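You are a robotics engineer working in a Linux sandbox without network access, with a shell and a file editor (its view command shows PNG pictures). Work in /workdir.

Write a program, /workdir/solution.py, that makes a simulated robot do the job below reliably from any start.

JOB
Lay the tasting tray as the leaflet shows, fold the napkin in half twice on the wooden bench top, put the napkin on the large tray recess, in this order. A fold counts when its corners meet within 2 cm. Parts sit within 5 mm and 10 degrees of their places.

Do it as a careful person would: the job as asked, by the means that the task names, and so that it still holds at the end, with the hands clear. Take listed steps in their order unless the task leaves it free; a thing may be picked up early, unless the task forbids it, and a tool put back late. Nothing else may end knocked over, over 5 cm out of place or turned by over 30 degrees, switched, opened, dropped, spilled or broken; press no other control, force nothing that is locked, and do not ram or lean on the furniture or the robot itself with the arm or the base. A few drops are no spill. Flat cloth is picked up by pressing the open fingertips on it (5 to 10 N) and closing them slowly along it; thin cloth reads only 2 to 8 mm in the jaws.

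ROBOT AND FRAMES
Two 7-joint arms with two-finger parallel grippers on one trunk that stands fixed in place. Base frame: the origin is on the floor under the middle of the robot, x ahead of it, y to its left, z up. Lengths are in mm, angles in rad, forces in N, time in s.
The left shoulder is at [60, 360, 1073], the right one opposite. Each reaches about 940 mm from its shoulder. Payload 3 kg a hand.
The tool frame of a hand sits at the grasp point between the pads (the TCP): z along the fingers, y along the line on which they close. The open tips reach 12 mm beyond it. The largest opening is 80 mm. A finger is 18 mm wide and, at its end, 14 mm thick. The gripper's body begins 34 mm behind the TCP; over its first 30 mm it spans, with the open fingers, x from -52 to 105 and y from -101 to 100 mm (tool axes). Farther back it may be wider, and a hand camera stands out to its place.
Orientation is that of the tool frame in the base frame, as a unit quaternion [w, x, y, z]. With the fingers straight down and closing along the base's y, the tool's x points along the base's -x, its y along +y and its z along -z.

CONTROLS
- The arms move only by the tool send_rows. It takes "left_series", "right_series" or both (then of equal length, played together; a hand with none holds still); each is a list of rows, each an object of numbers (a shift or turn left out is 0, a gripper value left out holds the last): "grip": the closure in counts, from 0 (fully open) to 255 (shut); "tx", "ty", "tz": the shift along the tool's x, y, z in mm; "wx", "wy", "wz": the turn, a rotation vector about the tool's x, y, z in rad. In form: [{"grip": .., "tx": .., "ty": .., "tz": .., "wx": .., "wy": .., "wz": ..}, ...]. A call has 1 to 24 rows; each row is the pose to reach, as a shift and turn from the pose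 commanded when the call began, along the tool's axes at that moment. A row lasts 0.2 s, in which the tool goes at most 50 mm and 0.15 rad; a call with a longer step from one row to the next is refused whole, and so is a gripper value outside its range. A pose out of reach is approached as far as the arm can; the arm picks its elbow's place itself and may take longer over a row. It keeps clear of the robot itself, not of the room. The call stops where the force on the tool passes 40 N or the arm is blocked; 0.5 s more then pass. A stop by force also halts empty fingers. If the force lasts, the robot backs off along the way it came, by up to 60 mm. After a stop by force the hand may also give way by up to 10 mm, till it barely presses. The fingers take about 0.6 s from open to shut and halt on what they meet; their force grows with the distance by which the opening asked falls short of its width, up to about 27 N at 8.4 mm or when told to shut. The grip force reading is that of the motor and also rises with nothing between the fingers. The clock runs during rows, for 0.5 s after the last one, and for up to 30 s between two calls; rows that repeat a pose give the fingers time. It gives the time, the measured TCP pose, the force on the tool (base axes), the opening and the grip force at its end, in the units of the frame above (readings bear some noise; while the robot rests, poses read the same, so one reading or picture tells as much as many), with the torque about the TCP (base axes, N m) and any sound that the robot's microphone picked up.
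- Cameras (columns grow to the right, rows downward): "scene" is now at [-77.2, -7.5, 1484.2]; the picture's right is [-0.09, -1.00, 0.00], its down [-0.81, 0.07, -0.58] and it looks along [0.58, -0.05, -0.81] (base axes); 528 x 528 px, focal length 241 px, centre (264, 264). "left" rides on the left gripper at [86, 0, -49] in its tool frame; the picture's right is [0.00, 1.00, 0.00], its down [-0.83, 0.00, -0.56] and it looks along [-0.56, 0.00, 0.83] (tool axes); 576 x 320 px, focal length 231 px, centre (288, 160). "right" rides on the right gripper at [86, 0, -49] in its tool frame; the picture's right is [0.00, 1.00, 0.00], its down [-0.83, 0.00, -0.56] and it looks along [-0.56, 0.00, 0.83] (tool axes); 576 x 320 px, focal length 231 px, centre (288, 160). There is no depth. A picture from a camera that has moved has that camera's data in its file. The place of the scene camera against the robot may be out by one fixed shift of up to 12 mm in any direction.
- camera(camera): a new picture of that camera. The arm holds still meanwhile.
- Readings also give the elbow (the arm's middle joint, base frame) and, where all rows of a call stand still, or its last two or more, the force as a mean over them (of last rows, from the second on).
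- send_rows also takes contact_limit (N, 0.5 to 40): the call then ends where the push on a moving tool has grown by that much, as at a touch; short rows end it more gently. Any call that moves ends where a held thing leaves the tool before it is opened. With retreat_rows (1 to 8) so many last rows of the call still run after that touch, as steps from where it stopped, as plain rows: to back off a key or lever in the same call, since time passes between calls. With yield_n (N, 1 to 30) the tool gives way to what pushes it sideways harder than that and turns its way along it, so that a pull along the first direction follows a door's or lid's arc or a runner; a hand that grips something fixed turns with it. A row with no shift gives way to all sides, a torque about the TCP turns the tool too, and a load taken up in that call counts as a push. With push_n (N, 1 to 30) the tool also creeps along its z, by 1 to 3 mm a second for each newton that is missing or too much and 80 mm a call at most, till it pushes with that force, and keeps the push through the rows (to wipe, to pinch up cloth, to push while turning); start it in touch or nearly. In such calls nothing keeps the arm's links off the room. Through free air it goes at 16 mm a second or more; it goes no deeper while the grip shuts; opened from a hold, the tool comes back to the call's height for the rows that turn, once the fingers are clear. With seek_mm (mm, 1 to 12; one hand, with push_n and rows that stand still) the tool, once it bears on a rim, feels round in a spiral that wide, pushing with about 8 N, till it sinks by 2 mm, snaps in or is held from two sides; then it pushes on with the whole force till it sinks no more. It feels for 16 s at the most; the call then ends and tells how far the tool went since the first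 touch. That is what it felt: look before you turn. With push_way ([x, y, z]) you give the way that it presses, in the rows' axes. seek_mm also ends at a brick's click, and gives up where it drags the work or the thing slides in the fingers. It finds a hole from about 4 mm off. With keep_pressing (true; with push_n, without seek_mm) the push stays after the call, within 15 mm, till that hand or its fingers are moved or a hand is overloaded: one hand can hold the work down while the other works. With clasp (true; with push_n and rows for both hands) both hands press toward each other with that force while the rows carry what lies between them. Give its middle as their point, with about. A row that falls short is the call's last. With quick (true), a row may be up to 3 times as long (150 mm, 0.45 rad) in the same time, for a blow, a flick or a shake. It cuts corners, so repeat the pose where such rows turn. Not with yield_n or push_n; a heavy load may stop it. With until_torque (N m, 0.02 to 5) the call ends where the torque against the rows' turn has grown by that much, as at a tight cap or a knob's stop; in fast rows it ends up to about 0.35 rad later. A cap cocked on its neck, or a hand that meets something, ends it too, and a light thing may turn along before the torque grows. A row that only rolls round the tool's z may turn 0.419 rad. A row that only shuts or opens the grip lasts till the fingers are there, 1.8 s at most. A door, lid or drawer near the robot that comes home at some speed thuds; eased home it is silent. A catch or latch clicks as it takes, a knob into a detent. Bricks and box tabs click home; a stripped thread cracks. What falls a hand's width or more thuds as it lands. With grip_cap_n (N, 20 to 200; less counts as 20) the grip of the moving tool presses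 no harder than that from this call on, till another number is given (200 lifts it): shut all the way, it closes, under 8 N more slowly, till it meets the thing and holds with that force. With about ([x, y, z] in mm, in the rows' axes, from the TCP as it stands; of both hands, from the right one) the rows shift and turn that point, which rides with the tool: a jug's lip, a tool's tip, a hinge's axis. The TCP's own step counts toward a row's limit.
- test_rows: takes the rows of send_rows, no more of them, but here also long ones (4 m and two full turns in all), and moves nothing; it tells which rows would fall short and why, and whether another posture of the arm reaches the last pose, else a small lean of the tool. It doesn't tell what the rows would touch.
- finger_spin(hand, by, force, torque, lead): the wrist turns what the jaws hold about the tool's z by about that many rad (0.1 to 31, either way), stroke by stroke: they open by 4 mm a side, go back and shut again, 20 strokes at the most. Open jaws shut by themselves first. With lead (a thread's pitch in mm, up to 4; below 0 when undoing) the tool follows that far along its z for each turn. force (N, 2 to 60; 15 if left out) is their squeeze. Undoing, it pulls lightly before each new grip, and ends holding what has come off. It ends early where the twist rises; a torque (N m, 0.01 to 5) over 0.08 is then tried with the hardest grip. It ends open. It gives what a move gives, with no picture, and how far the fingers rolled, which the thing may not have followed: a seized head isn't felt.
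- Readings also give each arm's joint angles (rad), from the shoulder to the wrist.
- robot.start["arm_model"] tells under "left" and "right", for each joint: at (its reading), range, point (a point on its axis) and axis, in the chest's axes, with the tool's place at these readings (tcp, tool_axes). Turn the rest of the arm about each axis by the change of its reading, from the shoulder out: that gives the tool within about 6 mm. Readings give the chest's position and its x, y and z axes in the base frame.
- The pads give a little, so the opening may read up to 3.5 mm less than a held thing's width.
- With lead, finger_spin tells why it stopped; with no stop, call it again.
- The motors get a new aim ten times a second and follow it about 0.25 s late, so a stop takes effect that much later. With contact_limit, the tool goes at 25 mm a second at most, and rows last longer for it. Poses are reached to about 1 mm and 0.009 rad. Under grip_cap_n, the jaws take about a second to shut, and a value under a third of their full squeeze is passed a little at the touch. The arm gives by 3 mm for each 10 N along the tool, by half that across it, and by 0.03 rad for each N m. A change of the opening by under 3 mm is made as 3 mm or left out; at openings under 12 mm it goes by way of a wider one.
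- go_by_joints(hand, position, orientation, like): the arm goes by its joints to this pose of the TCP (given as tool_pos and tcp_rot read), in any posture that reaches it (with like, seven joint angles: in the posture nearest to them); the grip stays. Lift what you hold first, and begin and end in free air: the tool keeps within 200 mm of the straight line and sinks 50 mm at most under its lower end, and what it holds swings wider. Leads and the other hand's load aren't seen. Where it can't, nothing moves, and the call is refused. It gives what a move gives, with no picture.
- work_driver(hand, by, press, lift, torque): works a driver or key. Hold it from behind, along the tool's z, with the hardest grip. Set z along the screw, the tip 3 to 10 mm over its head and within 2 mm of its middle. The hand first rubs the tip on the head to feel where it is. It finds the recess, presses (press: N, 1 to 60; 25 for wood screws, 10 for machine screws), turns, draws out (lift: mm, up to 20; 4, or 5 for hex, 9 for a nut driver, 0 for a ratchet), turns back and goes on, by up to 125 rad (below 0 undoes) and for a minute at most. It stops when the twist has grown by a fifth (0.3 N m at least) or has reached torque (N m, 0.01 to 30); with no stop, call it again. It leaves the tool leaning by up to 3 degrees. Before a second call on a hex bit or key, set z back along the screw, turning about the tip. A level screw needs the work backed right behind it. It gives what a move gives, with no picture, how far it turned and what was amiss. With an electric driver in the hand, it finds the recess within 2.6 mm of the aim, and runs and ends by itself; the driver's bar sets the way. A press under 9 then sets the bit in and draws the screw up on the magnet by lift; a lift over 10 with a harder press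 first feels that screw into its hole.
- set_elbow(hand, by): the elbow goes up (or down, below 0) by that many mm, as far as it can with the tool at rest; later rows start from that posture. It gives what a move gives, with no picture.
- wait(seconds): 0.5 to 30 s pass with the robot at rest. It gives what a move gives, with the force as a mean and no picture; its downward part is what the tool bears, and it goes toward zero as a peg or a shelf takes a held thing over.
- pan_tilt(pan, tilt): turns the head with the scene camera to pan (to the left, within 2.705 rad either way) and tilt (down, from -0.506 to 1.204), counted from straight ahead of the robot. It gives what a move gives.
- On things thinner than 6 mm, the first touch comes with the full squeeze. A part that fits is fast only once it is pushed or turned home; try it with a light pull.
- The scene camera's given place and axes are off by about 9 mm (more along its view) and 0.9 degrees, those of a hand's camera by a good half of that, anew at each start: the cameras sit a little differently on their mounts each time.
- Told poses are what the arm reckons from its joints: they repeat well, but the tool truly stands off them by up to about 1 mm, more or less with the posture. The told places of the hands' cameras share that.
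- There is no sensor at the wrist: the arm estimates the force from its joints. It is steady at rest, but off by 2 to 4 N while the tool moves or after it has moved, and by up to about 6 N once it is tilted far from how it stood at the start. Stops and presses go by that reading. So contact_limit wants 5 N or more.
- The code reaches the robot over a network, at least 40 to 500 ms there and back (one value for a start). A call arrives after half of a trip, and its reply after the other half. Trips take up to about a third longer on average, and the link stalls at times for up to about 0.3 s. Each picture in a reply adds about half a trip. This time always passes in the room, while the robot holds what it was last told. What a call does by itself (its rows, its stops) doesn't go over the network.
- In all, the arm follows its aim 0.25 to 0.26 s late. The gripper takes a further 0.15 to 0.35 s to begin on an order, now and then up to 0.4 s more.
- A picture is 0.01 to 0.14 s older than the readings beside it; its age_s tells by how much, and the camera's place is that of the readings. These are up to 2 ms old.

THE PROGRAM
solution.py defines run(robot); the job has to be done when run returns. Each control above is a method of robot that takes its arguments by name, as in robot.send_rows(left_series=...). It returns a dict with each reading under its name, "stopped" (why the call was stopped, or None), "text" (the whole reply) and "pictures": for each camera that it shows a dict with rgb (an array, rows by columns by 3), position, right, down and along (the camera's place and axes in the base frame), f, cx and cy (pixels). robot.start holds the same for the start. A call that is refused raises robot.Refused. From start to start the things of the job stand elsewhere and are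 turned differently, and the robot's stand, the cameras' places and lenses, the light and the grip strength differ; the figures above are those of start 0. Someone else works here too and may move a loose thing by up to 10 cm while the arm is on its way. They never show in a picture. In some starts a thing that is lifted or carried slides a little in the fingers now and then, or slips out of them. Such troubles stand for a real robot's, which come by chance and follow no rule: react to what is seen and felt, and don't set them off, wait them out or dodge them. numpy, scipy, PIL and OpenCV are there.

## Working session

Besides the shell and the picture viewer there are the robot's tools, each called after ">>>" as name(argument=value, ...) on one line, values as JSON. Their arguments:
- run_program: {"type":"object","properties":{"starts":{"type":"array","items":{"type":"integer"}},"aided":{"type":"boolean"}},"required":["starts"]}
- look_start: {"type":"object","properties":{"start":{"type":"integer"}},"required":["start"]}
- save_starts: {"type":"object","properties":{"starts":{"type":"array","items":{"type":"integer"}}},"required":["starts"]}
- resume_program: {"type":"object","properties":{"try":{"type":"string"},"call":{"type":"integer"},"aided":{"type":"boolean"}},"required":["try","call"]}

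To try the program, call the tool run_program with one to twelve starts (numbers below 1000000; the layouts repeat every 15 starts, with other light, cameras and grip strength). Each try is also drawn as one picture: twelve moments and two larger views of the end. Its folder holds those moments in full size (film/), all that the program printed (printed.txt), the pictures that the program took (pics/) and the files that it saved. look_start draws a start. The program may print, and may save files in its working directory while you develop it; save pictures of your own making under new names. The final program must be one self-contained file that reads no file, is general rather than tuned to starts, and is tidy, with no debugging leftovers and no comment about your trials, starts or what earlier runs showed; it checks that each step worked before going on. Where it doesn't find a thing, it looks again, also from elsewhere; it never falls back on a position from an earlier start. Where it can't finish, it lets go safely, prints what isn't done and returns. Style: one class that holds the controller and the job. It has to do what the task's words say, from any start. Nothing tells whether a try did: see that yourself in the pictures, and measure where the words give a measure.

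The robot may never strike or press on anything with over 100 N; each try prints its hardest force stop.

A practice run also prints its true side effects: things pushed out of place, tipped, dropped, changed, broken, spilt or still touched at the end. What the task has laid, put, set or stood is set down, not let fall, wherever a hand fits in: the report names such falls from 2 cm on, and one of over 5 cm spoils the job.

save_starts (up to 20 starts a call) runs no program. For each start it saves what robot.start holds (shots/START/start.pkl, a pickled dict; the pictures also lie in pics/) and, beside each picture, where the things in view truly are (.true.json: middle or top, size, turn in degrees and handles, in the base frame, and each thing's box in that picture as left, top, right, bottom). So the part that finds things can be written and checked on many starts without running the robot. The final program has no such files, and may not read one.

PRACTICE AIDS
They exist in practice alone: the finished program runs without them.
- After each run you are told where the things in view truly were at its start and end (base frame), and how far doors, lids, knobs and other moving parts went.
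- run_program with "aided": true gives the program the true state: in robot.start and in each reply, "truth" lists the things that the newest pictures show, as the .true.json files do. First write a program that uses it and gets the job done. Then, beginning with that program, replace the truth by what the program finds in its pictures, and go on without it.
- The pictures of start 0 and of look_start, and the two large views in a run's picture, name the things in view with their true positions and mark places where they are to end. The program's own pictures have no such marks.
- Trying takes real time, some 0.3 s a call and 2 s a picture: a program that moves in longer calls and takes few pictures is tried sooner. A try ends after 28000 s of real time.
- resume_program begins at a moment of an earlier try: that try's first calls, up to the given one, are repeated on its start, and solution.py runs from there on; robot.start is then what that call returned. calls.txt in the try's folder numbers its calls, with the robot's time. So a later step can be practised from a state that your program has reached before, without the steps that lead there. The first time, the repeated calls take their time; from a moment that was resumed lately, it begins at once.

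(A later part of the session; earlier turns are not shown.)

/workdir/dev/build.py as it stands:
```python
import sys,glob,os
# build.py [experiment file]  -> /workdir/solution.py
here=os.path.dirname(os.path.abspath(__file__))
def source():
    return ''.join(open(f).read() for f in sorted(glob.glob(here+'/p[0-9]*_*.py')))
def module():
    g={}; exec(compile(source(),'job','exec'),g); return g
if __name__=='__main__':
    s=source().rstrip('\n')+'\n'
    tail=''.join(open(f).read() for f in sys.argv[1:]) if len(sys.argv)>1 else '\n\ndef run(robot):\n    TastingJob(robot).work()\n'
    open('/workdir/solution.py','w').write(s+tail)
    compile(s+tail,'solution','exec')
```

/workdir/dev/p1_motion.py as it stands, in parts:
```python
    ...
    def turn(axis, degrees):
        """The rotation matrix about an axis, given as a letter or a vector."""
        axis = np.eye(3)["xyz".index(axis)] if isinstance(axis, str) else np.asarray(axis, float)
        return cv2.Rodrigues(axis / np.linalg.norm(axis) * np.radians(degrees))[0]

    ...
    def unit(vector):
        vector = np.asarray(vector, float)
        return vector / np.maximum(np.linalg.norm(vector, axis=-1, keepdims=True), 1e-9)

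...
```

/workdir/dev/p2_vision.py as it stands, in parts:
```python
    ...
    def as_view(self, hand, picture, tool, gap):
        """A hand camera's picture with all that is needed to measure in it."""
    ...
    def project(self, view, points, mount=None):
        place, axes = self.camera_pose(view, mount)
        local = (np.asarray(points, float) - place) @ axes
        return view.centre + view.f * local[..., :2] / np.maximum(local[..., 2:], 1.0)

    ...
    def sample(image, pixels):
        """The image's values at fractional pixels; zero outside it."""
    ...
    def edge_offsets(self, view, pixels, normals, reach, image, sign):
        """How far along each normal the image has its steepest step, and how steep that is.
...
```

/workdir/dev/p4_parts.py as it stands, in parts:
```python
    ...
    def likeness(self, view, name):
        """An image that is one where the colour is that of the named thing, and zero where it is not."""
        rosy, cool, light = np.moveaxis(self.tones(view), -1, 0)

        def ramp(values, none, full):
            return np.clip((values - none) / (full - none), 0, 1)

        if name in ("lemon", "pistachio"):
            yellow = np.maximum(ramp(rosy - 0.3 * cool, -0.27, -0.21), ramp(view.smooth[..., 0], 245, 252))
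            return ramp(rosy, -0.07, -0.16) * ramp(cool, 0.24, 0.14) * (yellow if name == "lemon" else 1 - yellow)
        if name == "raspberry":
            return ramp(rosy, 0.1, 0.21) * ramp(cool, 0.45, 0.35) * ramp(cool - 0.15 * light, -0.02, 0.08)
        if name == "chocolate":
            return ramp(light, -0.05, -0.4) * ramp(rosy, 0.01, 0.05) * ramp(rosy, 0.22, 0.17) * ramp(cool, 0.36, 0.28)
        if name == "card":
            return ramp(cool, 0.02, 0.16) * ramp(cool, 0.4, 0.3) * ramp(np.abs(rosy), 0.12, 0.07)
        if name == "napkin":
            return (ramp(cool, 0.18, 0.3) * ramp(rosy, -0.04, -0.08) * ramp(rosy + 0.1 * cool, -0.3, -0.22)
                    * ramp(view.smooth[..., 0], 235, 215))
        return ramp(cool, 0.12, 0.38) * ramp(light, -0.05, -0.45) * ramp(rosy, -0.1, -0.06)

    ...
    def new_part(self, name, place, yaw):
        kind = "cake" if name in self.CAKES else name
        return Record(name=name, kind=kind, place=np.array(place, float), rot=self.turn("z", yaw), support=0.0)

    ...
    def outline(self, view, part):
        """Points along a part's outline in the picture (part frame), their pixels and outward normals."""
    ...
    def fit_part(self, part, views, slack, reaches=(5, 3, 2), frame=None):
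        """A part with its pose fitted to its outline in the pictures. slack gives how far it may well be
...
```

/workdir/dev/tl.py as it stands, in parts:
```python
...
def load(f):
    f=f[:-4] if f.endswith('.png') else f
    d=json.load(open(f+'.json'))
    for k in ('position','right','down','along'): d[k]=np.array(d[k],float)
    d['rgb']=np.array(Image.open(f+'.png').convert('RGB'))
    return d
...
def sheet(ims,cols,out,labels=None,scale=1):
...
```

```bash
cd /workdir/dev; cat tl.py show.py data.py base0.py; grep -v TEXT ../runs/006_start0/log.txt | head -70; ls ../runs/006_start0 | head -20
```

```text
import json, glob, os, pickle, numpy as np, cv2
from PIL import Image, ImageDraw
def load(f):
    f=f[:-4] if f.endswith('.png') else f
    d=json.load(open(f+'.json'))
    for k in ('position','right','down','along'): d[k]=np.array(d[k],float)
    d['rgb']=np.array(Image.open(f+'.png').convert('RGB'))
    return d
def proj(p,X):
    X=np.asarray(X,float)-p['position']; z=X@p['along']
    return np.stack([p['cx']+p['f']*(X@p['right'])/z-0.5,p['cy']+p['f']*(X@p['down'])/z-0.5],-1)
def ortho(p,z,x0,x1,y0,y1,s=1.0):
    xs=x1-(np.arange(int((x1-x0)*s))+.5)/s; ys=y1-(np.arange(int((y1-y0)*s))+.5)/s
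    X=np.stack(np.broadcast_arrays(xs[:,None],ys[None,:],z),-1)
    uv=proj(p,X).astype(np.float32)
    return cv2.remap(p['rgb'],uv[...,0],uv[...,1],cv2.INTER_CUBIC)
def sheet(ims,cols,out,labels=None,scale=1):
    ims=[Image.fromarray(i) if isinstance(i,np.ndarray) else i for i in ims]
    if scale!=1: ims=[i.resize((int(i.width*scale),int(i.height*scale)),Image.LANCZOS) for i in ims]
    w=max(i.width for i in ims); h=max(i.height for i in ims)
    W=Image.new('RGB',(w*min(cols,len(ims)),h*((len(ims)+cols-1)//cols)))
    d=ImageDraw.Draw(W)
    for k,i in enumerate(ims):
        W.paste(i,((k%cols)*w,(k//cols)*h))
        if labels: d.text(((k%cols)*w+3,(k//cols)*h+3),str(labels[k]),fill=(255,255,0))
    W.save(out)
def grid(im,x0,x1,y0,y1,s,step=50):
    im=Image.fromarray(im); d=ImageDraw.Draw(im)
    for x in range(int(np.ceil(x0/step)*step),int(x1)+1,step):
        v=(x1-x)*s; d.line([(0,v),(8,v)],fill=(255,0,0)); d.text((10,v-5),str(x),fill=(255,0,0))
    for y in range(int(np.ceil(y0/step)*step),int(y1)+1,step):
        u=(y1-y)*s; d.line([(u,0),(u,8)],fill=(255,0,0)); d.text((u-8,10),str(y),fill=(255,0,0))
    return im
def logs(pat='005_*'):
    for d in sorted(glob.glob('/workdir/runs/'+pat),key=lambda s:(s.split('/')[-1][:3],int(s.split('start')[-1]))):
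        if os.path.exists(d+'/log.pkl'): yield int(d.split('start')[-1]),pickle.load(open(d+'/log.pkl','rb'))
import sys
from tl import *
# show.py run pattern cols scale [first last]
run=sorted(glob.glob('/workdir/runs/'+sys.argv[1]+'*'))[-1]
fs=[f for f in sorted(glob.glob(run+'/pics/'+sys.argv[2]+'.png')) if '/000_' not in f]
if len(sys.argv)>5: fs=[f for f in fs if int(sys.argv[5])<=int(os.path.basename(f).split('_')[0])<=int(sys.argv[6])]
ims=[]
for f in fs:
    im=Image.open(f).convert('RGB')
    if 'scene' in f: im=im.crop((100,40,388,200)).resize((576,320),Image.LANCZOS)
    else:
        d=json.load(open(f[:-4]+'.json'))
        if d['down'][2]+d['down'][0]*0.5>0: im=im.rotate(180)
    ims.append(im)
sheet(ims,int(sys.argv[3]),'/tmp/a.png',[os.path.basename(f)[:-4] for f in fs],float(sys.argv[4]))
import build,pickle,time,numpy as np
from tl import *
from types import SimpleNamespace as N
J=build.module()['TastingJob']
np.set_printoptions(precision=2,suppress=True,linewidth=150)
start=pickle.load(open('/workdir/shots/0/start.pkl','rb'))
def jobs(only=None):
    cal={s:(m,t) for s,m,t in pickle.load(open('/workdir/dev/cal.pkl','rb'))}
    for s,L in logs():
        if only and s not in only: continue
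        j=J(N(start=start)); j.mount,j.tray=cal[s]
        for e in L: e['view']=j.as_view(e['hand'],e['pic'],e['tool'],79.9)
        if hasattr(j,'learn_wood'):
            for e in L:
                if e['tag']=='survey': j.learn_wood(e['view'])
        yield s,j,L
def target(e):
    c=[t for t in e['truth'] if t['name']==e['tag'][:-2]]
    p=e['pic']; return min(c,key=lambda t:np.linalg.norm(proj(p,t['centre'])-[288,160]))
import numpy as np
from scipy.spatial.transform import Rotation as Rot
DOWN = np.diag([-1.0, 1.0, -1.0])
def quat(R):
    x,y,z,w = Rot.from_matrix(R).as_quat(); return [float(w),float(x),float(y),float(z)]
def mat(q):
    return Rot.from_quat([q[1],q[2],q[3],q[0]]).as_matrix()
def ori(yaw=0,pitch=0):
    return Rot.from_euler('z',yaw,degrees=True).as_matrix()@Rot.from_euler('y',-pitch,degrees=True).as_matrix()@DOWN
class C:
    def __init__(s,robot):
        s.r=robot; s.last=robot.start
    def pose(s,h): return np.array(s.last[h+'_tool_pos']), mat(s.last[h+'_tcp_rot'])
    def say(s,h,tag=''):
        l=s.last; print(tag,l['clock'],h,l[h+'_tool_pos'],'F',l[h+'_force'],'gap',l[h+'_finger_gap'],l[h+'_grasp_force'],l['stopped'],'|',[x for x in l['text'].split('\n') if not x.startswith(('left','right','chest','head','clock'))])
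    def move(s,h,p,R=None,step=45,**kw):
        p0,R0=s.pose(h)
        if R is None: R=R0
        d=R0.T@(np.array(p)-p0); w=Rot.from_matrix(R0.T@R).as_rotvec()
        n=int(max(np.linalg.norm(d)/step,np.linalg.norm(w)/0.14))+1
        if n>24:
            s.move(h,p0+R0@d/2,R0@Rot.from_rotvec(w/2).as_matrix(),step,**kw); return s.move(h,p,R,step,**kw)
        rows=[dict(zip(('tx','ty','tz','wx','wy','wz'),map(float,np.r_[d,w]*(i+1)/n))) for i in range(n)]
        s.last=s.r.send_rows(**{h+'_series':rows},**kw); s.say(h,'move')
    def grip(s,h,g,n=1,**kw):
        g0=255*(1-s.last[h+'_finger_gap']/80)
        s.last=s.r.send_rows(**{h+'_series':[{'grip':float(np.clip(g0+(g-g0)*(i+1)/n,0,255))} for i in range(n)]},**kw); s.say(h,'grip')
    def cam(s,h):
        o=s.r.camera(camera=h)
        for t in o.get('truth',[]):
            if t['name']=='napkin': print('   ',h,{k:v for k,v in t.items() if k not in('name','box')})
        return o
    def look(s,h,campos,yaw,pitch):
        R=ori(yaw,pitch)
        s.move(h,np.array(campos)-R@np.array([86,0,-49]),R)
        return s.cam(h)
30 search card
47 inspect lemon [ 611.2 -120.9  763.7] 0.92 err [-0.8  0.1  0.7] yaw -1 tilt 0/3
59 pick lemon right True cost 0.0 [-0.7  0.  11.7] pitch 0 lean 0 gap 39.4 16.0
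63   hold [-5.4 -0.3 16.1] turn [-0.  -2.9 -0.1] 39.4 before err [-1.5  0.1  0.1] yaw 1 tilt 1/0 after err [ 2.4  0.3 -4.6] yaw 1 tilt 1/3
65   hold [-5.4 -0.5 16.6] turn [-0.  -0.7 -0.2] 39.4 before err [ 3.   0.8 -4.1] yaw 1 tilt 3/0 after err [ 2.8  1.1 -4.5] yaw 1 tilt 3/1
79 seated lemon True [-2.4 -0.4  1.5] 1.8 0.88 err [-0.6  0.9  0.8] yaw 0 tilt 0/2
91 inspect pistachio [ 611.1 -214.7  762.6] 0.89 err [ 0.1  0.3 -0.4] yaw -0 tilt 0/3
104 pick pistachio right True cost 0.0 [ 0.4  0.  11. ] pitch 0 lean 0 gap 39.1 15.6
108   hold [-3.6  0.2 14.5] turn [ 0.1  0.1 -0.1] 39.1 before err [-1.1  0.6 -0.9] yaw -0 tilt 0/0 after err [ 2.9  0.4 -4.4] yaw -0 tilt 0/0
110   hold [-3.6  0.2 15. ] turn [-0.  -0.6  0.1] 39.1 before err [ 3.6 -0.2 -3.7] yaw -0 tilt 1/0 after err [ 3.5 -0.2 -4.2] yaw -0 tilt 1/1
124 seated pistachio False [-2.3  0.9  3.7] 8.2 0.96 err [-0.6  0.5 -0. ] yaw 0 tilt 7/8
130 inspect pistachio [ 741.  -238.6  768.8] 0.86 err [ 0.   0.4 -0.2] yaw -0 tilt 7/11
142 pick pistachio right True cost 0.0 [ 0.2  0.  11.2] pitch 0 lean 0 gap 38.8 17.5
144   hold [-3.8  0.1 17.3] turn [ 1.   1.1 -0.2] 38.8 before err [-0.1  0.5  0.9] yaw -0 tilt 3/0 after err [ 4.3  0.7 -5.1] yaw -0 tilt 3/1
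146   hold [-3.6  0.2 17.1] turn [ 0.3 -0.1 -0.1] 38.8 before err [ 3.9  0.3 -5.4] yaw -0 tilt 3/1 after err [ 3.6  0.3 -5.3] yaw -0 tilt 3/1
160 seated pistachio False [-2.1  0.5  3.5] 9.4 0.92 err [-0.4 -0.1 -0.3] yaw -1 tilt 7/9
166 inspect pistachio [ 740.6 -239.1  768.5] 0.93 err [-0.4 -0.1 -0.5] yaw -0 tilt 7/11
180 pick pistachio right True cost 0.0 [-0.1  0.  10.8] pitch 0 lean 0 gap 38.8 15.9
183   hold [-3.5  0.2 15.7] turn [ 0.1  2.5 -0. ] 38.8 before err [-1.1  0.1 -0.4] yaw -0 tilt 4/0 after err [ 3.  -0.2 -5.1] yaw -0 tilt 4/3
185   hold [-3.6  0.2 15.5] turn [ 0.2 -0.1 -0.1] 38.8 before err [ 2.9 -0.4 -5. ] yaw -0 tilt 1/0 after err [ 3.1 -0.3 -4.8] yaw -1 tilt 1/1
199 seated pistachio False [-3.2  0.3  3.4] 9.8 0.93 err [-0.3 -0.3 -0.4] yaw 0 tilt 7/10
205 inspect pistachio [ 739.7 -239.3  768.9] 0.94 err [-0.3 -0.3 -0.1] yaw 0 tilt 7/12
220 pick pistachio right True cost 0.0 [-0.1  0.  11.3] pitch 0 lean 0 gap 39.1 15.4
222   hold [-2.8  0.1 16.4] turn [ 0.2  2.8 -0.1] 39.1 before err [ 0.2  0.3 -0.4] yaw -0 tilt 4/0 after err [ 3.7  0.2 -5.3] yaw -0 tilt 4/3
224   hold [-3.3 -0.2 16.7] turn [ 0.3 -0.5 -0.1] 39.1 before err [ 2.5 -0.7 -5.2] yaw -0 tilt 1/0 after err [ 2.9 -0.3 -5.5] yaw -0 tilt 1/1
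237 seated pistachio False [-2.1 -0.4  3.5] 9.6 0.94 err [-0.3  0.  -0.2] yaw -1 tilt 7/10
243 inspect pistachio [ 740.4 -239.9  769. ] 0.96 err [-0.6  0.1 -0. ] yaw -1 tilt 7/11
254 pick pistachio right True cost 0.0 [-0.2  0.  11.3] pitch 0 lean 0 gap 38.8 17.3
257   hold [-3.9  0.  16.6] turn [ 0.1  1.9 -0.1] 38.8 before err [-0.6  0.4  0.7] yaw -0 tilt 3/0 after err [ 3.5  0.4 -4.4] yaw -0 tilt 3/2
259   hold [-3.8  0.1 17.1] turn [ 0.4 -0.2 -0.2] 38.8 before err [ 4.  -0.4 -4.8] yaw -0 tilt 2/0 after err [ 3.9 -0.3 -5.3] yaw -0 tilt 2/0
272 seated pistachio False [-2.   1.5  3.7] 10.9 0.92 err [-0.4 -0.3 -0. ] yaw -0 tilt 7/11
279 inspect pistachio [ 740.7 -237.9  768.9] 0.96 err [-0.3  0.1 -0.1] yaw -1 tilt 7/11
292 pick pistachio right True cost 0.0 [-0.3  0.  11. ] pitch 0 lean 0 gap 39.1 15.7
294   hold [-3.4 -0.1 16.4] turn [ 0.1  2.9 -0.1] 39.1 before err [-0.5 -0.2  0.4] yaw -0 tilt 5/0 after err [ 3.3 -0.  -4.8] yaw -0 tilt 5/3
296   hold [-3.6  0.4 16.2] turn [ 0.2 -0.3 -0. ] 39.1 before err [ 2.7  0.5 -5.3] yaw -0 tilt 2/0 after err [ 2.8  0.  -5.1] yaw -0 tilt 2/0
310 seated pistachio False [-2.7 -0.2  3.6] 9.0 0.97 err [-0.7  0.4 -0.2] yaw -0 tilt 7/9
316 inspect pistachio [ 740.3 -239.7  768.7] 0.95 err [-0.7  0.3 -0.3] yaw -1 tilt 7/11
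328 pick pistachio right True cost 0.0 [-0.7  0.  11.3] pitch 0 lean 0 gap 38.8 17.1
330   hold [-4.1  0.1 16.8] turn [ 0.2  1.8 -0.1] 38.8 before err [-0.1  0.2 -0.5] yaw 0 tilt 4/0 after err [ 3.8  0.2 -5.8] yaw 0 tilt 4/2
332   hold [-4.2  0.5 17. ] turn [ 0.8  0.4 -0.2] 38.8 before err [ 3.1  0.2 -4.7] yaw -0 tilt 2/0 after err [ 3.4  0.1 -4.9] yaw -1 tilt 2/1
346 seated pistachio False [-3.9  0.3  4.1] 8.3 0.98 err [-1.1 -0.1  0.3] yaw -0 tilt 7/8
346 Traceback (most recent call last):
  File "solution.py", line 1226, in run
    j.lay_tray(j.calibrate())
    ~~~~~~~~~~^^^^^^^^^^^^^^^
  File "solution.py", line 1167, in lay_tray
    self.lay(min(cakes, key=lambda name: plans[name].cost if plans.get(name) else 99))
    ~~~~~~~~^^^^^^^^^^^^^^^^^^^^^^^^^^^^^^^^^^^^^^^^^^^^^^^^^^^^^^^^^^^^^^^^^^^^^^^^^^
  File "solution.py", line 1156, in lay
    raise self.Trouble(f"the {slot} does not sit in its place")
<run_path>.TastingJob.Trouble: the pistachio does not sit in its place

calls.txt
dump.pkl
film
film.png
log.txt
pics
printed.txt
solution.py
```

View /workdir/start0/pics/000_scene.png

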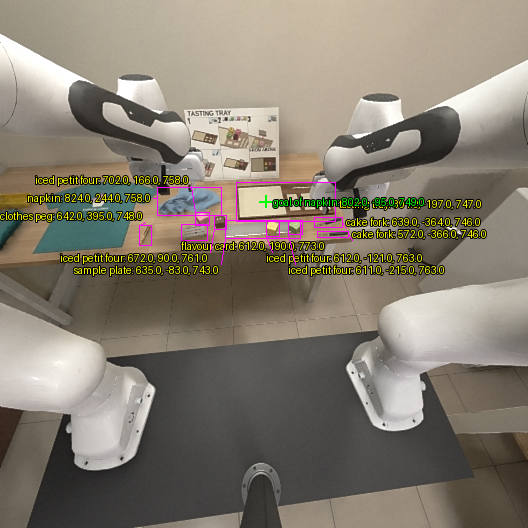

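```bash
cd /workdir/dev; cat > dd.py <<'EOF'
import build,pickle,numpy as np,cv2,glob
from tl import *
from types import SimpleNamespace as N
np.set_printoptions(precision=1,suppress=True,linewidth=170)
J=build.module()['TastingJob']
start=pickle.load(open('/workdir/shots/0/start.pkl','rb'))
def dump(run):
    d=pickle.load(open(sorted(glob.glob('/workdir/runs/'+run))[-1]+'/dump.pkl','rb'))
    j=J(N(start=start)); j.mount=d['mount']; j.tray=d['tray']; j.wood=d['wood']; j.extra=d.get('extra')
    V=[]
    for i,s in enumerate(d['shots']):
        v=j.as_view(s['hand'],s['pic'],s['tool'],s['gap']); v.truth=s['truth']; v.tag=s['tag']; v.index=i; v.clock=s['clock']; v.tray=s['tray']; v.other=s['other']; V.append(v)
    return j,V
def zoom(v,box=None,s=3):
    im=v.rgb.astype(np.uint8)
    im=cv2.resize(im,None,fx=s,fy=s,interpolation=cv2.INTER_CUBIC)
    return im
def dots(im,px,s,c,r=1):
    for p in np.reshape(px,(-1,2)):
        if np.isfinite(p).all(): cv2.circle(im,(int(round((p[0]+.5)*s)),int(round((p[1]+.5)*s))),r,c,-1)
EOF
cat > t_hold.py <<'EOF'
from dd import *
ims=[];lab=[]
for run in ('006_start0','006_start1'):
    j,V=dump(run)
    seen=set()
    for v in V:
        if v.tag.startswith('put_down'):
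            T=[t for t in v.truth if 'petit' in t['name']]
            t=min(T,key=lambda t:np.linalg.norm(t['centre']-v.tool[0]))
            key=(round(v.tool[0][0]/30),round(v.tool[0][1]/30))
            if key in seen: continue
            seen.add(key)
            print(run,v.index,t['centre'],t['size'] if 'size' in t else '',t['yaw'],t['tilt'],v.tool[0],v.gap)
            p=j.new_part('lemon',t['centre'],t['yaw'])
            im=zoom(v); dots(im,j.outline(v,p)[1],3,(0,0,255),2)
            im=im[:,188*3:388*3][::-1,::-1][:660]
            ims.append(im.copy()); lab.append(run+' %d'%v.index)
sheet(ims[:6],3,'/tmp/a.png',lab,0.8)
EOF
python3 t_hold.py
```

```text
006_start0 12 [814.0, -240.0, 806.0] [42.0, 43.0, 35.0] 179.0 1 [ 811.7 -239.9  817.8] 39.4
006_start0 19 [744.0, -240.0, 806.0] [42.0, 42.0, 34.0] 0.0 0 [ 743.3 -239.4  816.1] 39.1
006_start1 12 [783.0, -203.0, 805.0] [42.0, 42.0, 34.0] 89.0 0 [ 781.6 -203.5  815. ] 39.4
006_start1 19 [853.0, -270.0, 805.0] [42.0, 43.0, 35.0] 179.0 1 [ 851.8 -269.9  817.3] 39.7
006_start1 47 [780.0, -269.0, 804.0] [43.0, 42.0, 34.0] 88.0 0 [ 779.  -270.1  815.9] 40.2
```

View /tmp/a.png

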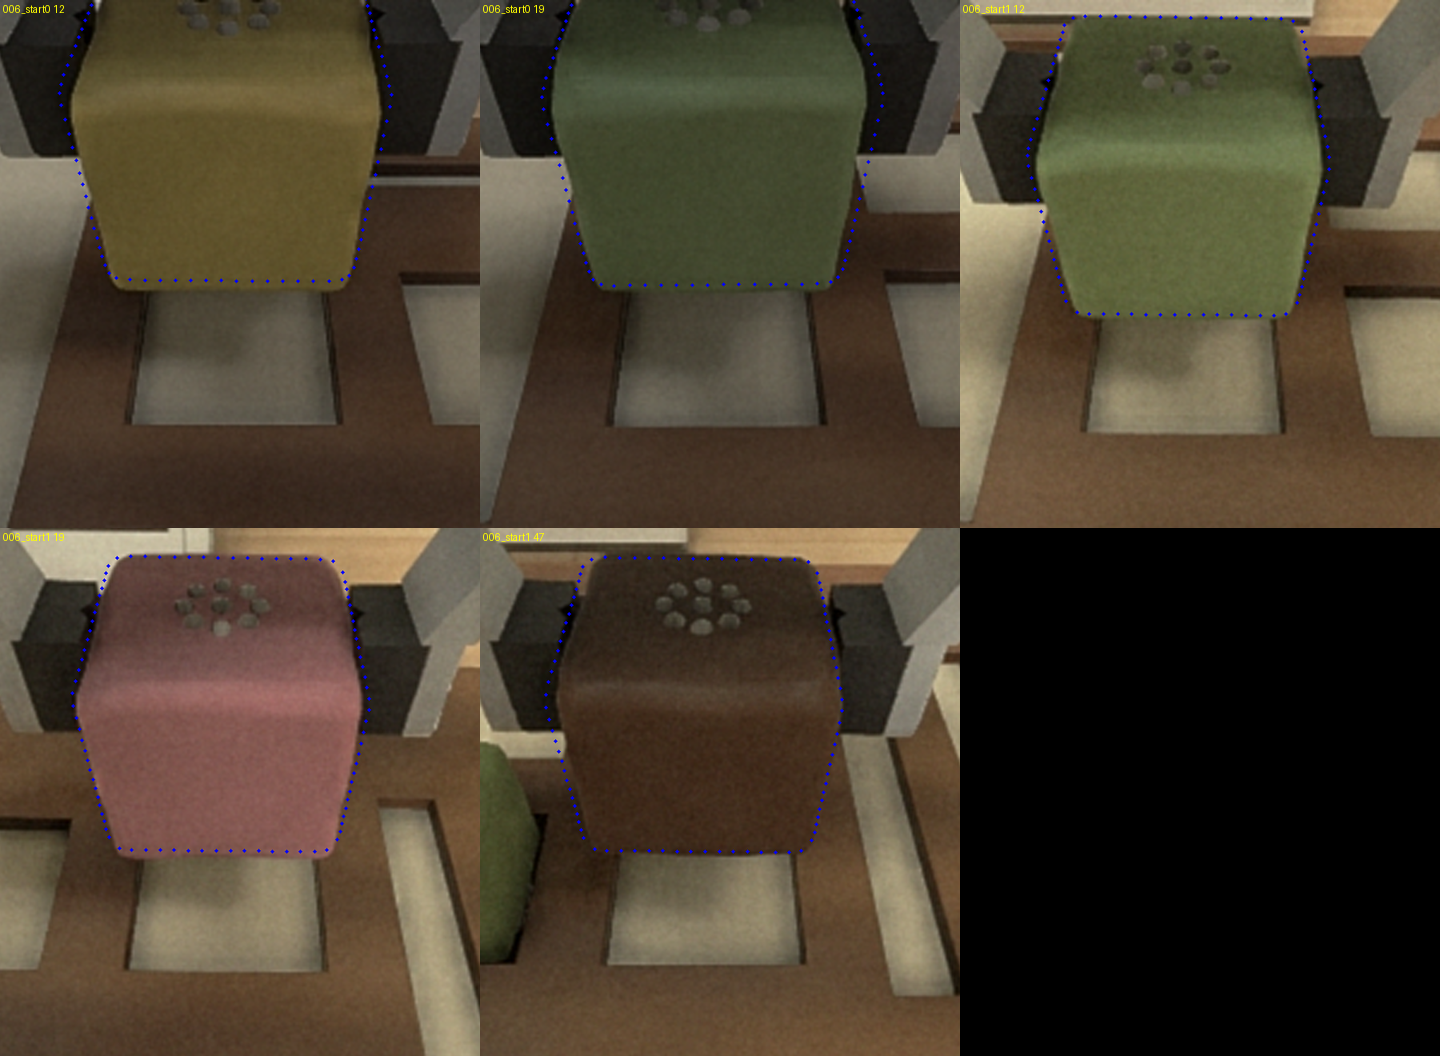

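```bash
cd /workdir/dev; cat > t_shape.py <<'EOF'
from dd import *
from scipy.optimize import least_squares
import itertools
items=[]
for run in ('006_start0','006_start1'):
    j,V=dump(run)
    for v in V:
        if v.tag.startswith(('put_down','inspect','pick')):
            T=[t for t in v.truth if 'petit' in t['name']]
            if not T: continue
            t=min(T,key=lambda t:np.linalg.norm(j.project(v,t['centre'])-[288,220]))
            if t['tilt']>1: continue
            px=j.project(v,t['centre'])
            sc={n:float(j.sample(j.likeness(v,n),px[None]+[[8,0],[-8,0],[0,-8]]).mean()) for n in j.CAKES}
            n=max(sc,key=sc.get)
            if n=='chocolate': continue
            items.append((j,v,t,n))
print(len(items),[ (i[1].tag[:4]) for i in items])
def hull(p):
    hb,ht,rv,rt,rb,zb,zt=p
    pts=[]
    for h,z in [(hb-rb,zb),(hb-rb*.29,zb+rb*.29),(hb,zb+rb),(ht,zt-rt),(ht-rt*.13,zt-rt*.5),(ht-rt*.5,zt-rt*.13),(ht-rt,zt)]:
        for a in np.radians([0,30,60,90]):
            for sx,sy in itertools.product((-1,1),repeat=2):
                r=max(rv-(max(hb,ht)-h)*0.0,0.1)
                pts.append((sx*(h-r+r*np.cos(a)),sy*(h-r+r*np.sin(a)),z))
    return np.array(pts)
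p=np.array([21,19.7,3,4,1.5,-17,15.5])
poses=[np.zeros(4) for _ in items]
for it in range(4):
    data=[]
    H=hull(p)
    for (j,v,t,n),d in zip(items,poses):
        R=j.turn('z',t['yaw']+d[3]); c=t['centre']+d[:3]
        px=j.project(v,c+H@R.T); o=cv2.convexHull(px.astype(np.float32),returnPoints=False).ravel()
        A=[];B=[];T=[];Nn=[]
        for a,b in zip(o,np.roll(o,-1)):
            L=np.linalg.norm(px[b]-px[a]); k=min(int(L/3+0.4),10)
            nn=j.unit(px[b]-px[a])[::-1]*[1,-1]; nn=nn*np.sign(nn@(px[a]-px.mean(0)))
            for tt in (np.arange(k)+.5)/max(k,1): A.append(a);B.append(b);T.append(tt);Nn.append(nn)
        A,B,T,Nn=map(np.array,(A,B,T,Nn)); P=j.project(v,c+(H[A]+T[:,None]*(H[B]-H[A]))@R.T)
        off,sl=j.edge_offsets(v,P,Nn,3,np.sqrt(v.smooth),0); g=sl>0.35
        data.append((A[g],B[g],T[g],Nn[g],(P+off[:,None]*Nn)[g]))
    def res(x):
        H=hull(x[:7]); out=[(x[:7]-[21,19.7,3,4,1.5,-17,15.5])*0.3]
        for k,((j,v,t,n),(A,B,T,Nn,F)) in enumerate(zip(items,data)):
            d=x[7+4*k:11+4*k]; R=j.turn('z',t['yaw']+d[3]); c=t['centre']+d[:3]
            out+= [np.sum((j.project(v,c+(H[A]+T[:,None]*(H[B]-H[A]))@R.T)-F)*Nn,1)*0.4, d/[.6,.6,.6,1]*0.5]
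        return np.concatenate(out)
    r=least_squares(res,np.r_[p,np.ravel(poses)],loss='soft_l1',f_scale=0.5,max_nfev=8)
    p=r.x[:7]; poses=r.x[7:].reshape(-1,4); print(np.round(p,2).tolist(),np.sqrt(np.mean(r.fun**2)),poses.mean(0),poses.std(0))
EOF
time python3 t_shape.py
```

```text
64 ['insp', 'insp', 'pick', 'put_', 'insp', 'insp', 'pick', 'put_', 'put_', 'insp', 'pick', 'insp', 'pick', 'put_', 'put_', 'insp', 'pick', 'put_', 'put_', 'insp', 'pick', 'insp', 'pick', 'insp', 'pick', 'put_', 'insp', 'insp', 'pick', 'put_', 'put_', 'insp', 'insp', 'pick', 'put_', 'insp', 'insp', 'insp', 'insp', 'insp', 'pick', 'insp', 'insp', 'insp', 'insp', 'insp', 'insp', 'pick', 'insp', 'insp', 'insp', 'insp', 'pick', 'insp', 'insp', 'insp', 'insp', 'pick', 'insp', 'insp', 'insp', 'insp', 'insp', 'pick']
[21.12, 20.7, 3.85, 4.17, 2.74, -18.4, 17.21] 0.36249916781952574 [ 0.4  0.  -0.2 -0.1] [1.1 0.4 0.8 0.3]
[21.02, 20.71, 3.59, 4.21, 2.8, -18.61, 17.41] 0.35447924485776433 [ 0.3  0.  -0.1 -0.1] [1.2 0.5 0.8 0.4]
[21.01, 20.7, 3.55, 4.4, 2.69, -18.57, 17.6] 0.35392299209290445 [ 0.3  0.  -0.1 -0.1] [1.2 0.5 0.8 0.3]
[21.0, 20.7, 3.57, 4.74, 2.58, -18.52, 17.86] 0.3545595119047457 [ 0.2  0.  -0.  -0.1] [1.2 0.5 0.8 0.3]
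real	0m23.928s
user	0m28.145s
sys	0m0.749s
```

```bash
cd /workdir; grep -v TEXT runs/006_start1/log.txt | cut -c1-200 | head -48
```

```text
35 search card
55 inspect pistachio [ 671.1 -231.   763.1] 0.96 err [0.1 0.  0.1] yaw -0 tilt 0/1
72 pick pistachio right True cost 0.0 [-0.5  0.  10.2] pitch 0 lean 0 gap 39.4 17.6
75   hold [-0.9 -0.4 11.8] turn [ 0.2  6.8 -0.1] 39.4 before err [-0.9 -0.5 -0.2] yaw -0 tilt 0/0 after err [ 0.9 -0.1 -1.6] yaw -0 tilt 0/7
78   hold [-0.5 -0.2 13.1] turn [0.1 1.5 0.1] 39.4 before err [ 0.7 -0.3 -0.7] yaw -0 tilt 7/0 after err [ 0.6 -0.5 -1.9] yaw 0 tilt 7/1
94 seated pistachio True [-1.1  0.1  1.1] 1.1 0.80 err [-0.3  0.3  0.3] yaw 1 tilt 0/1
108 inspect raspberry [602.2  18.8 761.2] 0.84 err [-0.8 -0.2  0.2] yaw -0 tilt 9/8
125 pick raspberry right True cost 0.0 [-0.  -0.1 10.9] pitch 0 lean 0 gap 39.7 17.6
131   hold [-0.4  7.8 11.4] turn [ 0.1 24.7  0.2] 39.7 before err [-1.   0.1  1.4] yaw -0 tilt 1/1 after err [-3.3 -0.3 -1.3] yaw 0 tilt 1/25
133   hold [-0.7  7.1 20.1] turn [ 0.1  4.3 -0. ] 39.7 before err [-3.4 -0.  -0.7] yaw 0 tilt 2/22 after err [ 2.2 -0.4 -8.4] yaw 0 tilt 2/27
150 seated raspberry False [-0.2 -0.3  4.8] 5.4 0.73 err [-0.6 -0.5  1.1] yaw -3 tilt 7/5
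159 inspect raspberry [ 851.2 -271.9  771.3] 0.70 err [-0.8 -1.9  2.3] yaw 1 tilt 7/11
175 pick raspberry right True cost 2.0 [-0.2  0.  10.7] pitch -16 lean 0 gap 39.7 17.3
178   hold [ 0.3 -0.2 15.4] turn [ 0.1 16.5 -0.3] 39.7 before err [-2.9  0.   2.1] yaw 2 tilt 6/0 after err [ 1.1  0.2 -2. ] yaw 2 tilt 6/17
180   hold [-0.3  0.1 16.5] turn [ 0.2  0.2 -0.2] 39.7 before err [ 0.5  0.  -1.4] yaw 1 tilt 11/0 after err [ 1.2 -0.2 -2.5] yaw 1 tilt 11/1
198 seated raspberry False [-1.3 -0.1  2.9] 3.0 0.65 err [-0.8 -0.1  1.2] yaw -1 tilt 0/2
209 inspect raspberry [ 850.9 -270.6  767.8] 0.76 err [-0.1 -0.6  0.8] yaw -0 tilt 0/3
224 pick raspberry right True cost 0.0 [ 0.3  0.  11.2] pitch 0 lean 0 gap 38.9 17.0
230   hold [-4.2 -0.6 18.9] turn [-0.  -1.8 -0.1] 38.9 before err [-0.2 -0.3  1.9] yaw 0 tilt 0/0 after err [ 3.7  0.3 -5.9] yaw 0 tilt 0/2
232   hold [-3.8 -0.5 19.2] turn [-0.1  0.2  0. ] 38.9 before err [ 4.2 -0.1 -5.8] yaw -0 tilt 2/0 after err [ 3.8 -0.2 -6.1] yaw -0 tilt 2/0
246 seated raspberry False [-2.  -0.4  4. ] 6.0 0.74 err [ 0.7 -0.7  0.3] yaw 1 tilt 7/6
256 inspect raspberry [ 849.1 -271.1  769.8] 0.72 err [ 0.1 -1.1  0.8] yaw 2 tilt 7/8
274 pick raspberry right True cost 1.0 [ 0.   0.1 10.8] pitch -8 lean 0 gap 39.2 17.8
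277   hold [-0.4  8.5 17. ] turn [ 0.1  0.2 -0.1] 38.1 before err [-3.3 -0.8 18.9] yaw -0 tilt 2/0 after err [ 5.2 -0.5 12.8] yaw -0 tilt 2/0
279   hold [-0.4  8.5 17. ] turn [0. 0. 0.] 38.1 before err [ 4.3  0.1 11.6] yaw 0 tilt 3/1 after err [ 4.3  0.1 11.6] yaw 0 tilt 3/1
286   STOP stopped in row 4 (right hand): the force on the tool changed by as much as was asked; the 
296 seated raspberry True [-1.9  0.1  2.3] 3.4 0.83 err [ 0.2 -0.4  0.5] yaw -0 tilt 0/3
310 inspect chocolate [627.9 -48.6 763.6] 0.99 err [-0.1  0.4  0.6] yaw 0 tilt 0/1
324 pick chocolate right True cost 0.0 [-0.3  0.  11. ] pitch 0 lean 0 gap 40.2 18.8
329   hold [8.3 0.6 2. ] turn [-0.  -2.9  0.1] 40.2 before err [-0.7 -1.1  0.9] yaw 0 tilt 0/0 after err [-9.4 -1.4 10.3] yaw 0 tilt 0/3
332   STOP stopped in row 4 (right hand): the force on the tool changed by as much as was asked; the 
332   hold [16.4  0.1 -1.9] turn [ 0.1 -1.2 -0.1] 39.7 before err [-9.3 -0.3 15.5] yaw -0 tilt 1/0 after err [-17.4   0.3  19.8] yaw -0 tilt 1/1
335   STOP stopped in row 2 (right hand): the force on the tool changed by as much as was asked; the 
340   STOP stopped in row 3 (right hand): the force on the tool passed its limit at 42 N (the reading
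351 seated chocolate False [-3.4  2.3  8.4] 45.2 0.18 err [-22.6   3.7   7.6] yaw -11 tilt 13/44
375 inspect chocolate [ 799.  -271.8  765.4] 0.75 err [ 0.  -1.8 -0.6] yaw -1 tilt 13/11
390 pick chocolate right True cost 1.0 [-0.   0.  14.7] pitch 0 lean 0 gap 40.2 17.5
393   hold [-3.7  1.  17.4] turn [ 0.2  4.1 -0.1] 40.2 before err [-0.2 -0.7 -0.4] yaw -0 tilt 5/0 after err [ 4.6 -1.8 -2.8] yaw -0 tilt 5/4
396   hold [-3.1  1.2 16.9] turn [ 0.   1.6 -0. ] 40.2 before err [ 4.9 -1.6 -3.8] yaw -0 tilt 5/0 after err [ 4.7 -1.8 -3.2] yaw -0 tilt 5/2
413 seated chocolate False [-1.7  1.5  1.4] 14.4 0.68 err [0.3 0.6 0.7] yaw 1 tilt 13/14
441 inspect chocolate [ 779.3 -266.4  764. ] 0.70 err [ 1.3  1.6 -2. ] yaw 1 tilt 13/17
451   STOP stopped in row 9 (right hand): the force on the tool changed by as much as was asked; the 
452 pick chocolate right False cost 0.0 [ 0.  0. 11.] pitch 0 lean 0 gap 49.1 0.0
461 inspect chocolate [ 780.7 -254.5  765.2] 0.65 err [0.7 0.5 0.2] yaw 1 tilt 15/15
470 pick chocolate right False cost 1.7 [ 0.  0. 15.] pitch 0 lean 0 gap 79.9 0.1
479 inspect chocolate [ 780.6 -254.7  765.9] 0.64 err [0.6 0.3 0.9] yaw 2 tilt 15/16
496 pick chocolate right True cost 1.0 [-0.  -0.5 14.5] pitch 0 lean 0 gap 39.7 17.1
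501   hold [-1.7 -1.3 12. ] turn [ 0.2 -8.9 -0. ] 39.2 before err [ 1.6 -0.   4.5] yaw 0 tilt 3/0 after err [ 0.5 -1.7  6.9] yaw 0 tilt 3/9
```

```bash
cd /workdir/dev; cat > t_hold2.py <<'EOF'
from dd import *
import itertools
from scipy.spatial.transform import Rotation
D=[dump(r) for r in ('006_start0','006_start1')]
def name_of(j,v,t):
    px=j.project(v,t['centre'])
    sc={n:float(j.sample(j.likeness(v,n),px[None]+[[8,0],[-8,0],[0,-8]]).mean()) for n in j.CAKES}
    return max(sc,key=sc.get)
def ev(half,hz,r):
    J.SHAPES['cake']=((half,half,hz),r)
    H=[];I=[]
    for j,V in D:
        prev=None
        for v in V:
            T=[t for t in v.truth if 'petit' in t['name']]
            if not T: continue
            if v.tag.startswith('put_down'):
                t=min(T,key=lambda t:np.linalg.norm(t['centre']-v.tool[0]))
                n=name_of(j,v,t)
                if t['tilt']>1 or n=='chocolate': continue
                p=j.new_part(n,t['centre'],t['yaw'])
                f=j.fit_part(p,[v],j.HELD_SLACK['cake'],(4,2,2),v.tool[1])
                H.append(np.r_[(f.place-p.place)@v.tool[1],np.degrees(Rotation.from_matrix(f.rot@p.rot.T).as_rotvec())@v.tool[1][:,1],f.support])
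            elif v.tag.startswith('inspect') and prev is not None and prev.tag.startswith('inspect'):
                t=min(T,key=lambda t:np.linalg.norm(j.project(v,t['centre'])-[288,160]))
                n=name_of(j,v,t)
                if t['tilt']<1:
                    p=j.new_part(n,t['centre'],t['yaw'])
                    f=j.fit_part(p,[prev,v],j.LYING_SLACK['cake'])
                    I.append(np.r_[f.place-p.place,np.degrees(Rotation.from_matrix(f.rot@p.rot.T).as_rotvec())[:2],f.support])
            prev=v
    print((half,hz,r),len(H),np.mean(H,0),np.std(H,0),'|',len(I),np.mean(I,0),np.std(I,0),flush=True)
for a in [(20.6,16.4,3),(21,16.4,4),(21,17,4),(21,17.5,4),(21,17,5),(21,16.4,5),(20.6,17,4),(21,16,5),(21.3,17,6)]: ev(*a)
EOF
time python3 t_hold2.py
```

```text
(20.6, 16.4, 3) 8 [-1.6  0.1  3.7 -5.5  0.8] [2.2 0.3 1.4 9.8 0.1] | 5 [-0.2  0.1  0.4 -0.8  1.4  0.9] [0.3 0.3 0.4 1.1 1.  0.1]
(21, 16.4, 4) 8 [-1.5  0.1  3.8 -6.9  0.8] [ 3.1  0.3  2.3 11.6  0.1] | 5 [-0.1  0.1  0.4 -0.7  1.2  0.9] [0.3 0.2 0.5 1.3 1.2 0.1]
(21, 17, 4) 8 [-2.4  0.1  4.1 -5.2  0.9] [2.1 0.2 1.3 9.3 0.1] | 5 [ 0.   0.1 -0.2 -0.6  0.6  0.9] [0.4 0.2 0.5 1.2 1.1 0.1]
(21, 17.5, 4) 8 [-2.7  0.1  4.  -4.2  0.8] [1.6 0.2 0.8 8.3 0.1] | 5 [ 0.2  0.2 -0.8 -0.6 -0.2  0.9] [0.4 0.2 0.5 0.8 0.8 0.1]
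(21, 17, 5) 8 [-1.1  0.1  3.3 -5.6  0.8] [2.3 0.3 1.7 9.6 0.1] | 5 [-0.2  0.1  0.6 -0.6  1.4  0.9] [0.3 0.2 0.6 1.7 1.6 0.1]
(21, 16.4, 5) 8 [-0.2  0.1  3.3 -8.   0.8] [ 3.5  0.3  2.5 12.5  0.1] | 5 [-0.2  0.1  1.2 -0.8  1.4  0.8] [0.3 0.3 0.6 1.2 1.3 0.1]
(20.6, 17, 4) 8 [-0.9  0.1  2.9 -4.5  0.8] [1.7 0.2 1.1 8.8 0.1] | 5 [-0.4  0.1  0.6 -0.6  1.8  0.8] [0.3 0.2 0.5 1.7 1.4 0.1]
(21, 16, 5) 8 [-0.1 -0.   3.4 -8.5  0.7] [ 3.8  0.3  3.1 14.   0.1] | 5 [-0.2  0.1  1.6 -0.6  1.4  0.8] [0.3 0.3 0.6 1.6 1.5 0.1]
(21.3, 17, 6) 8 [-1.   0.1  3.6 -7.1  0.8] [ 2.9  0.2  2.1 11.3  0.1] | 5 [-0.2  0.1  0.8 -0.7  1.2  0.8] [0.3 0.2 0.6 1.6 1.8 0.1]
real	0m6.348s
user	0m5.853s
sys	0m0.670s
```

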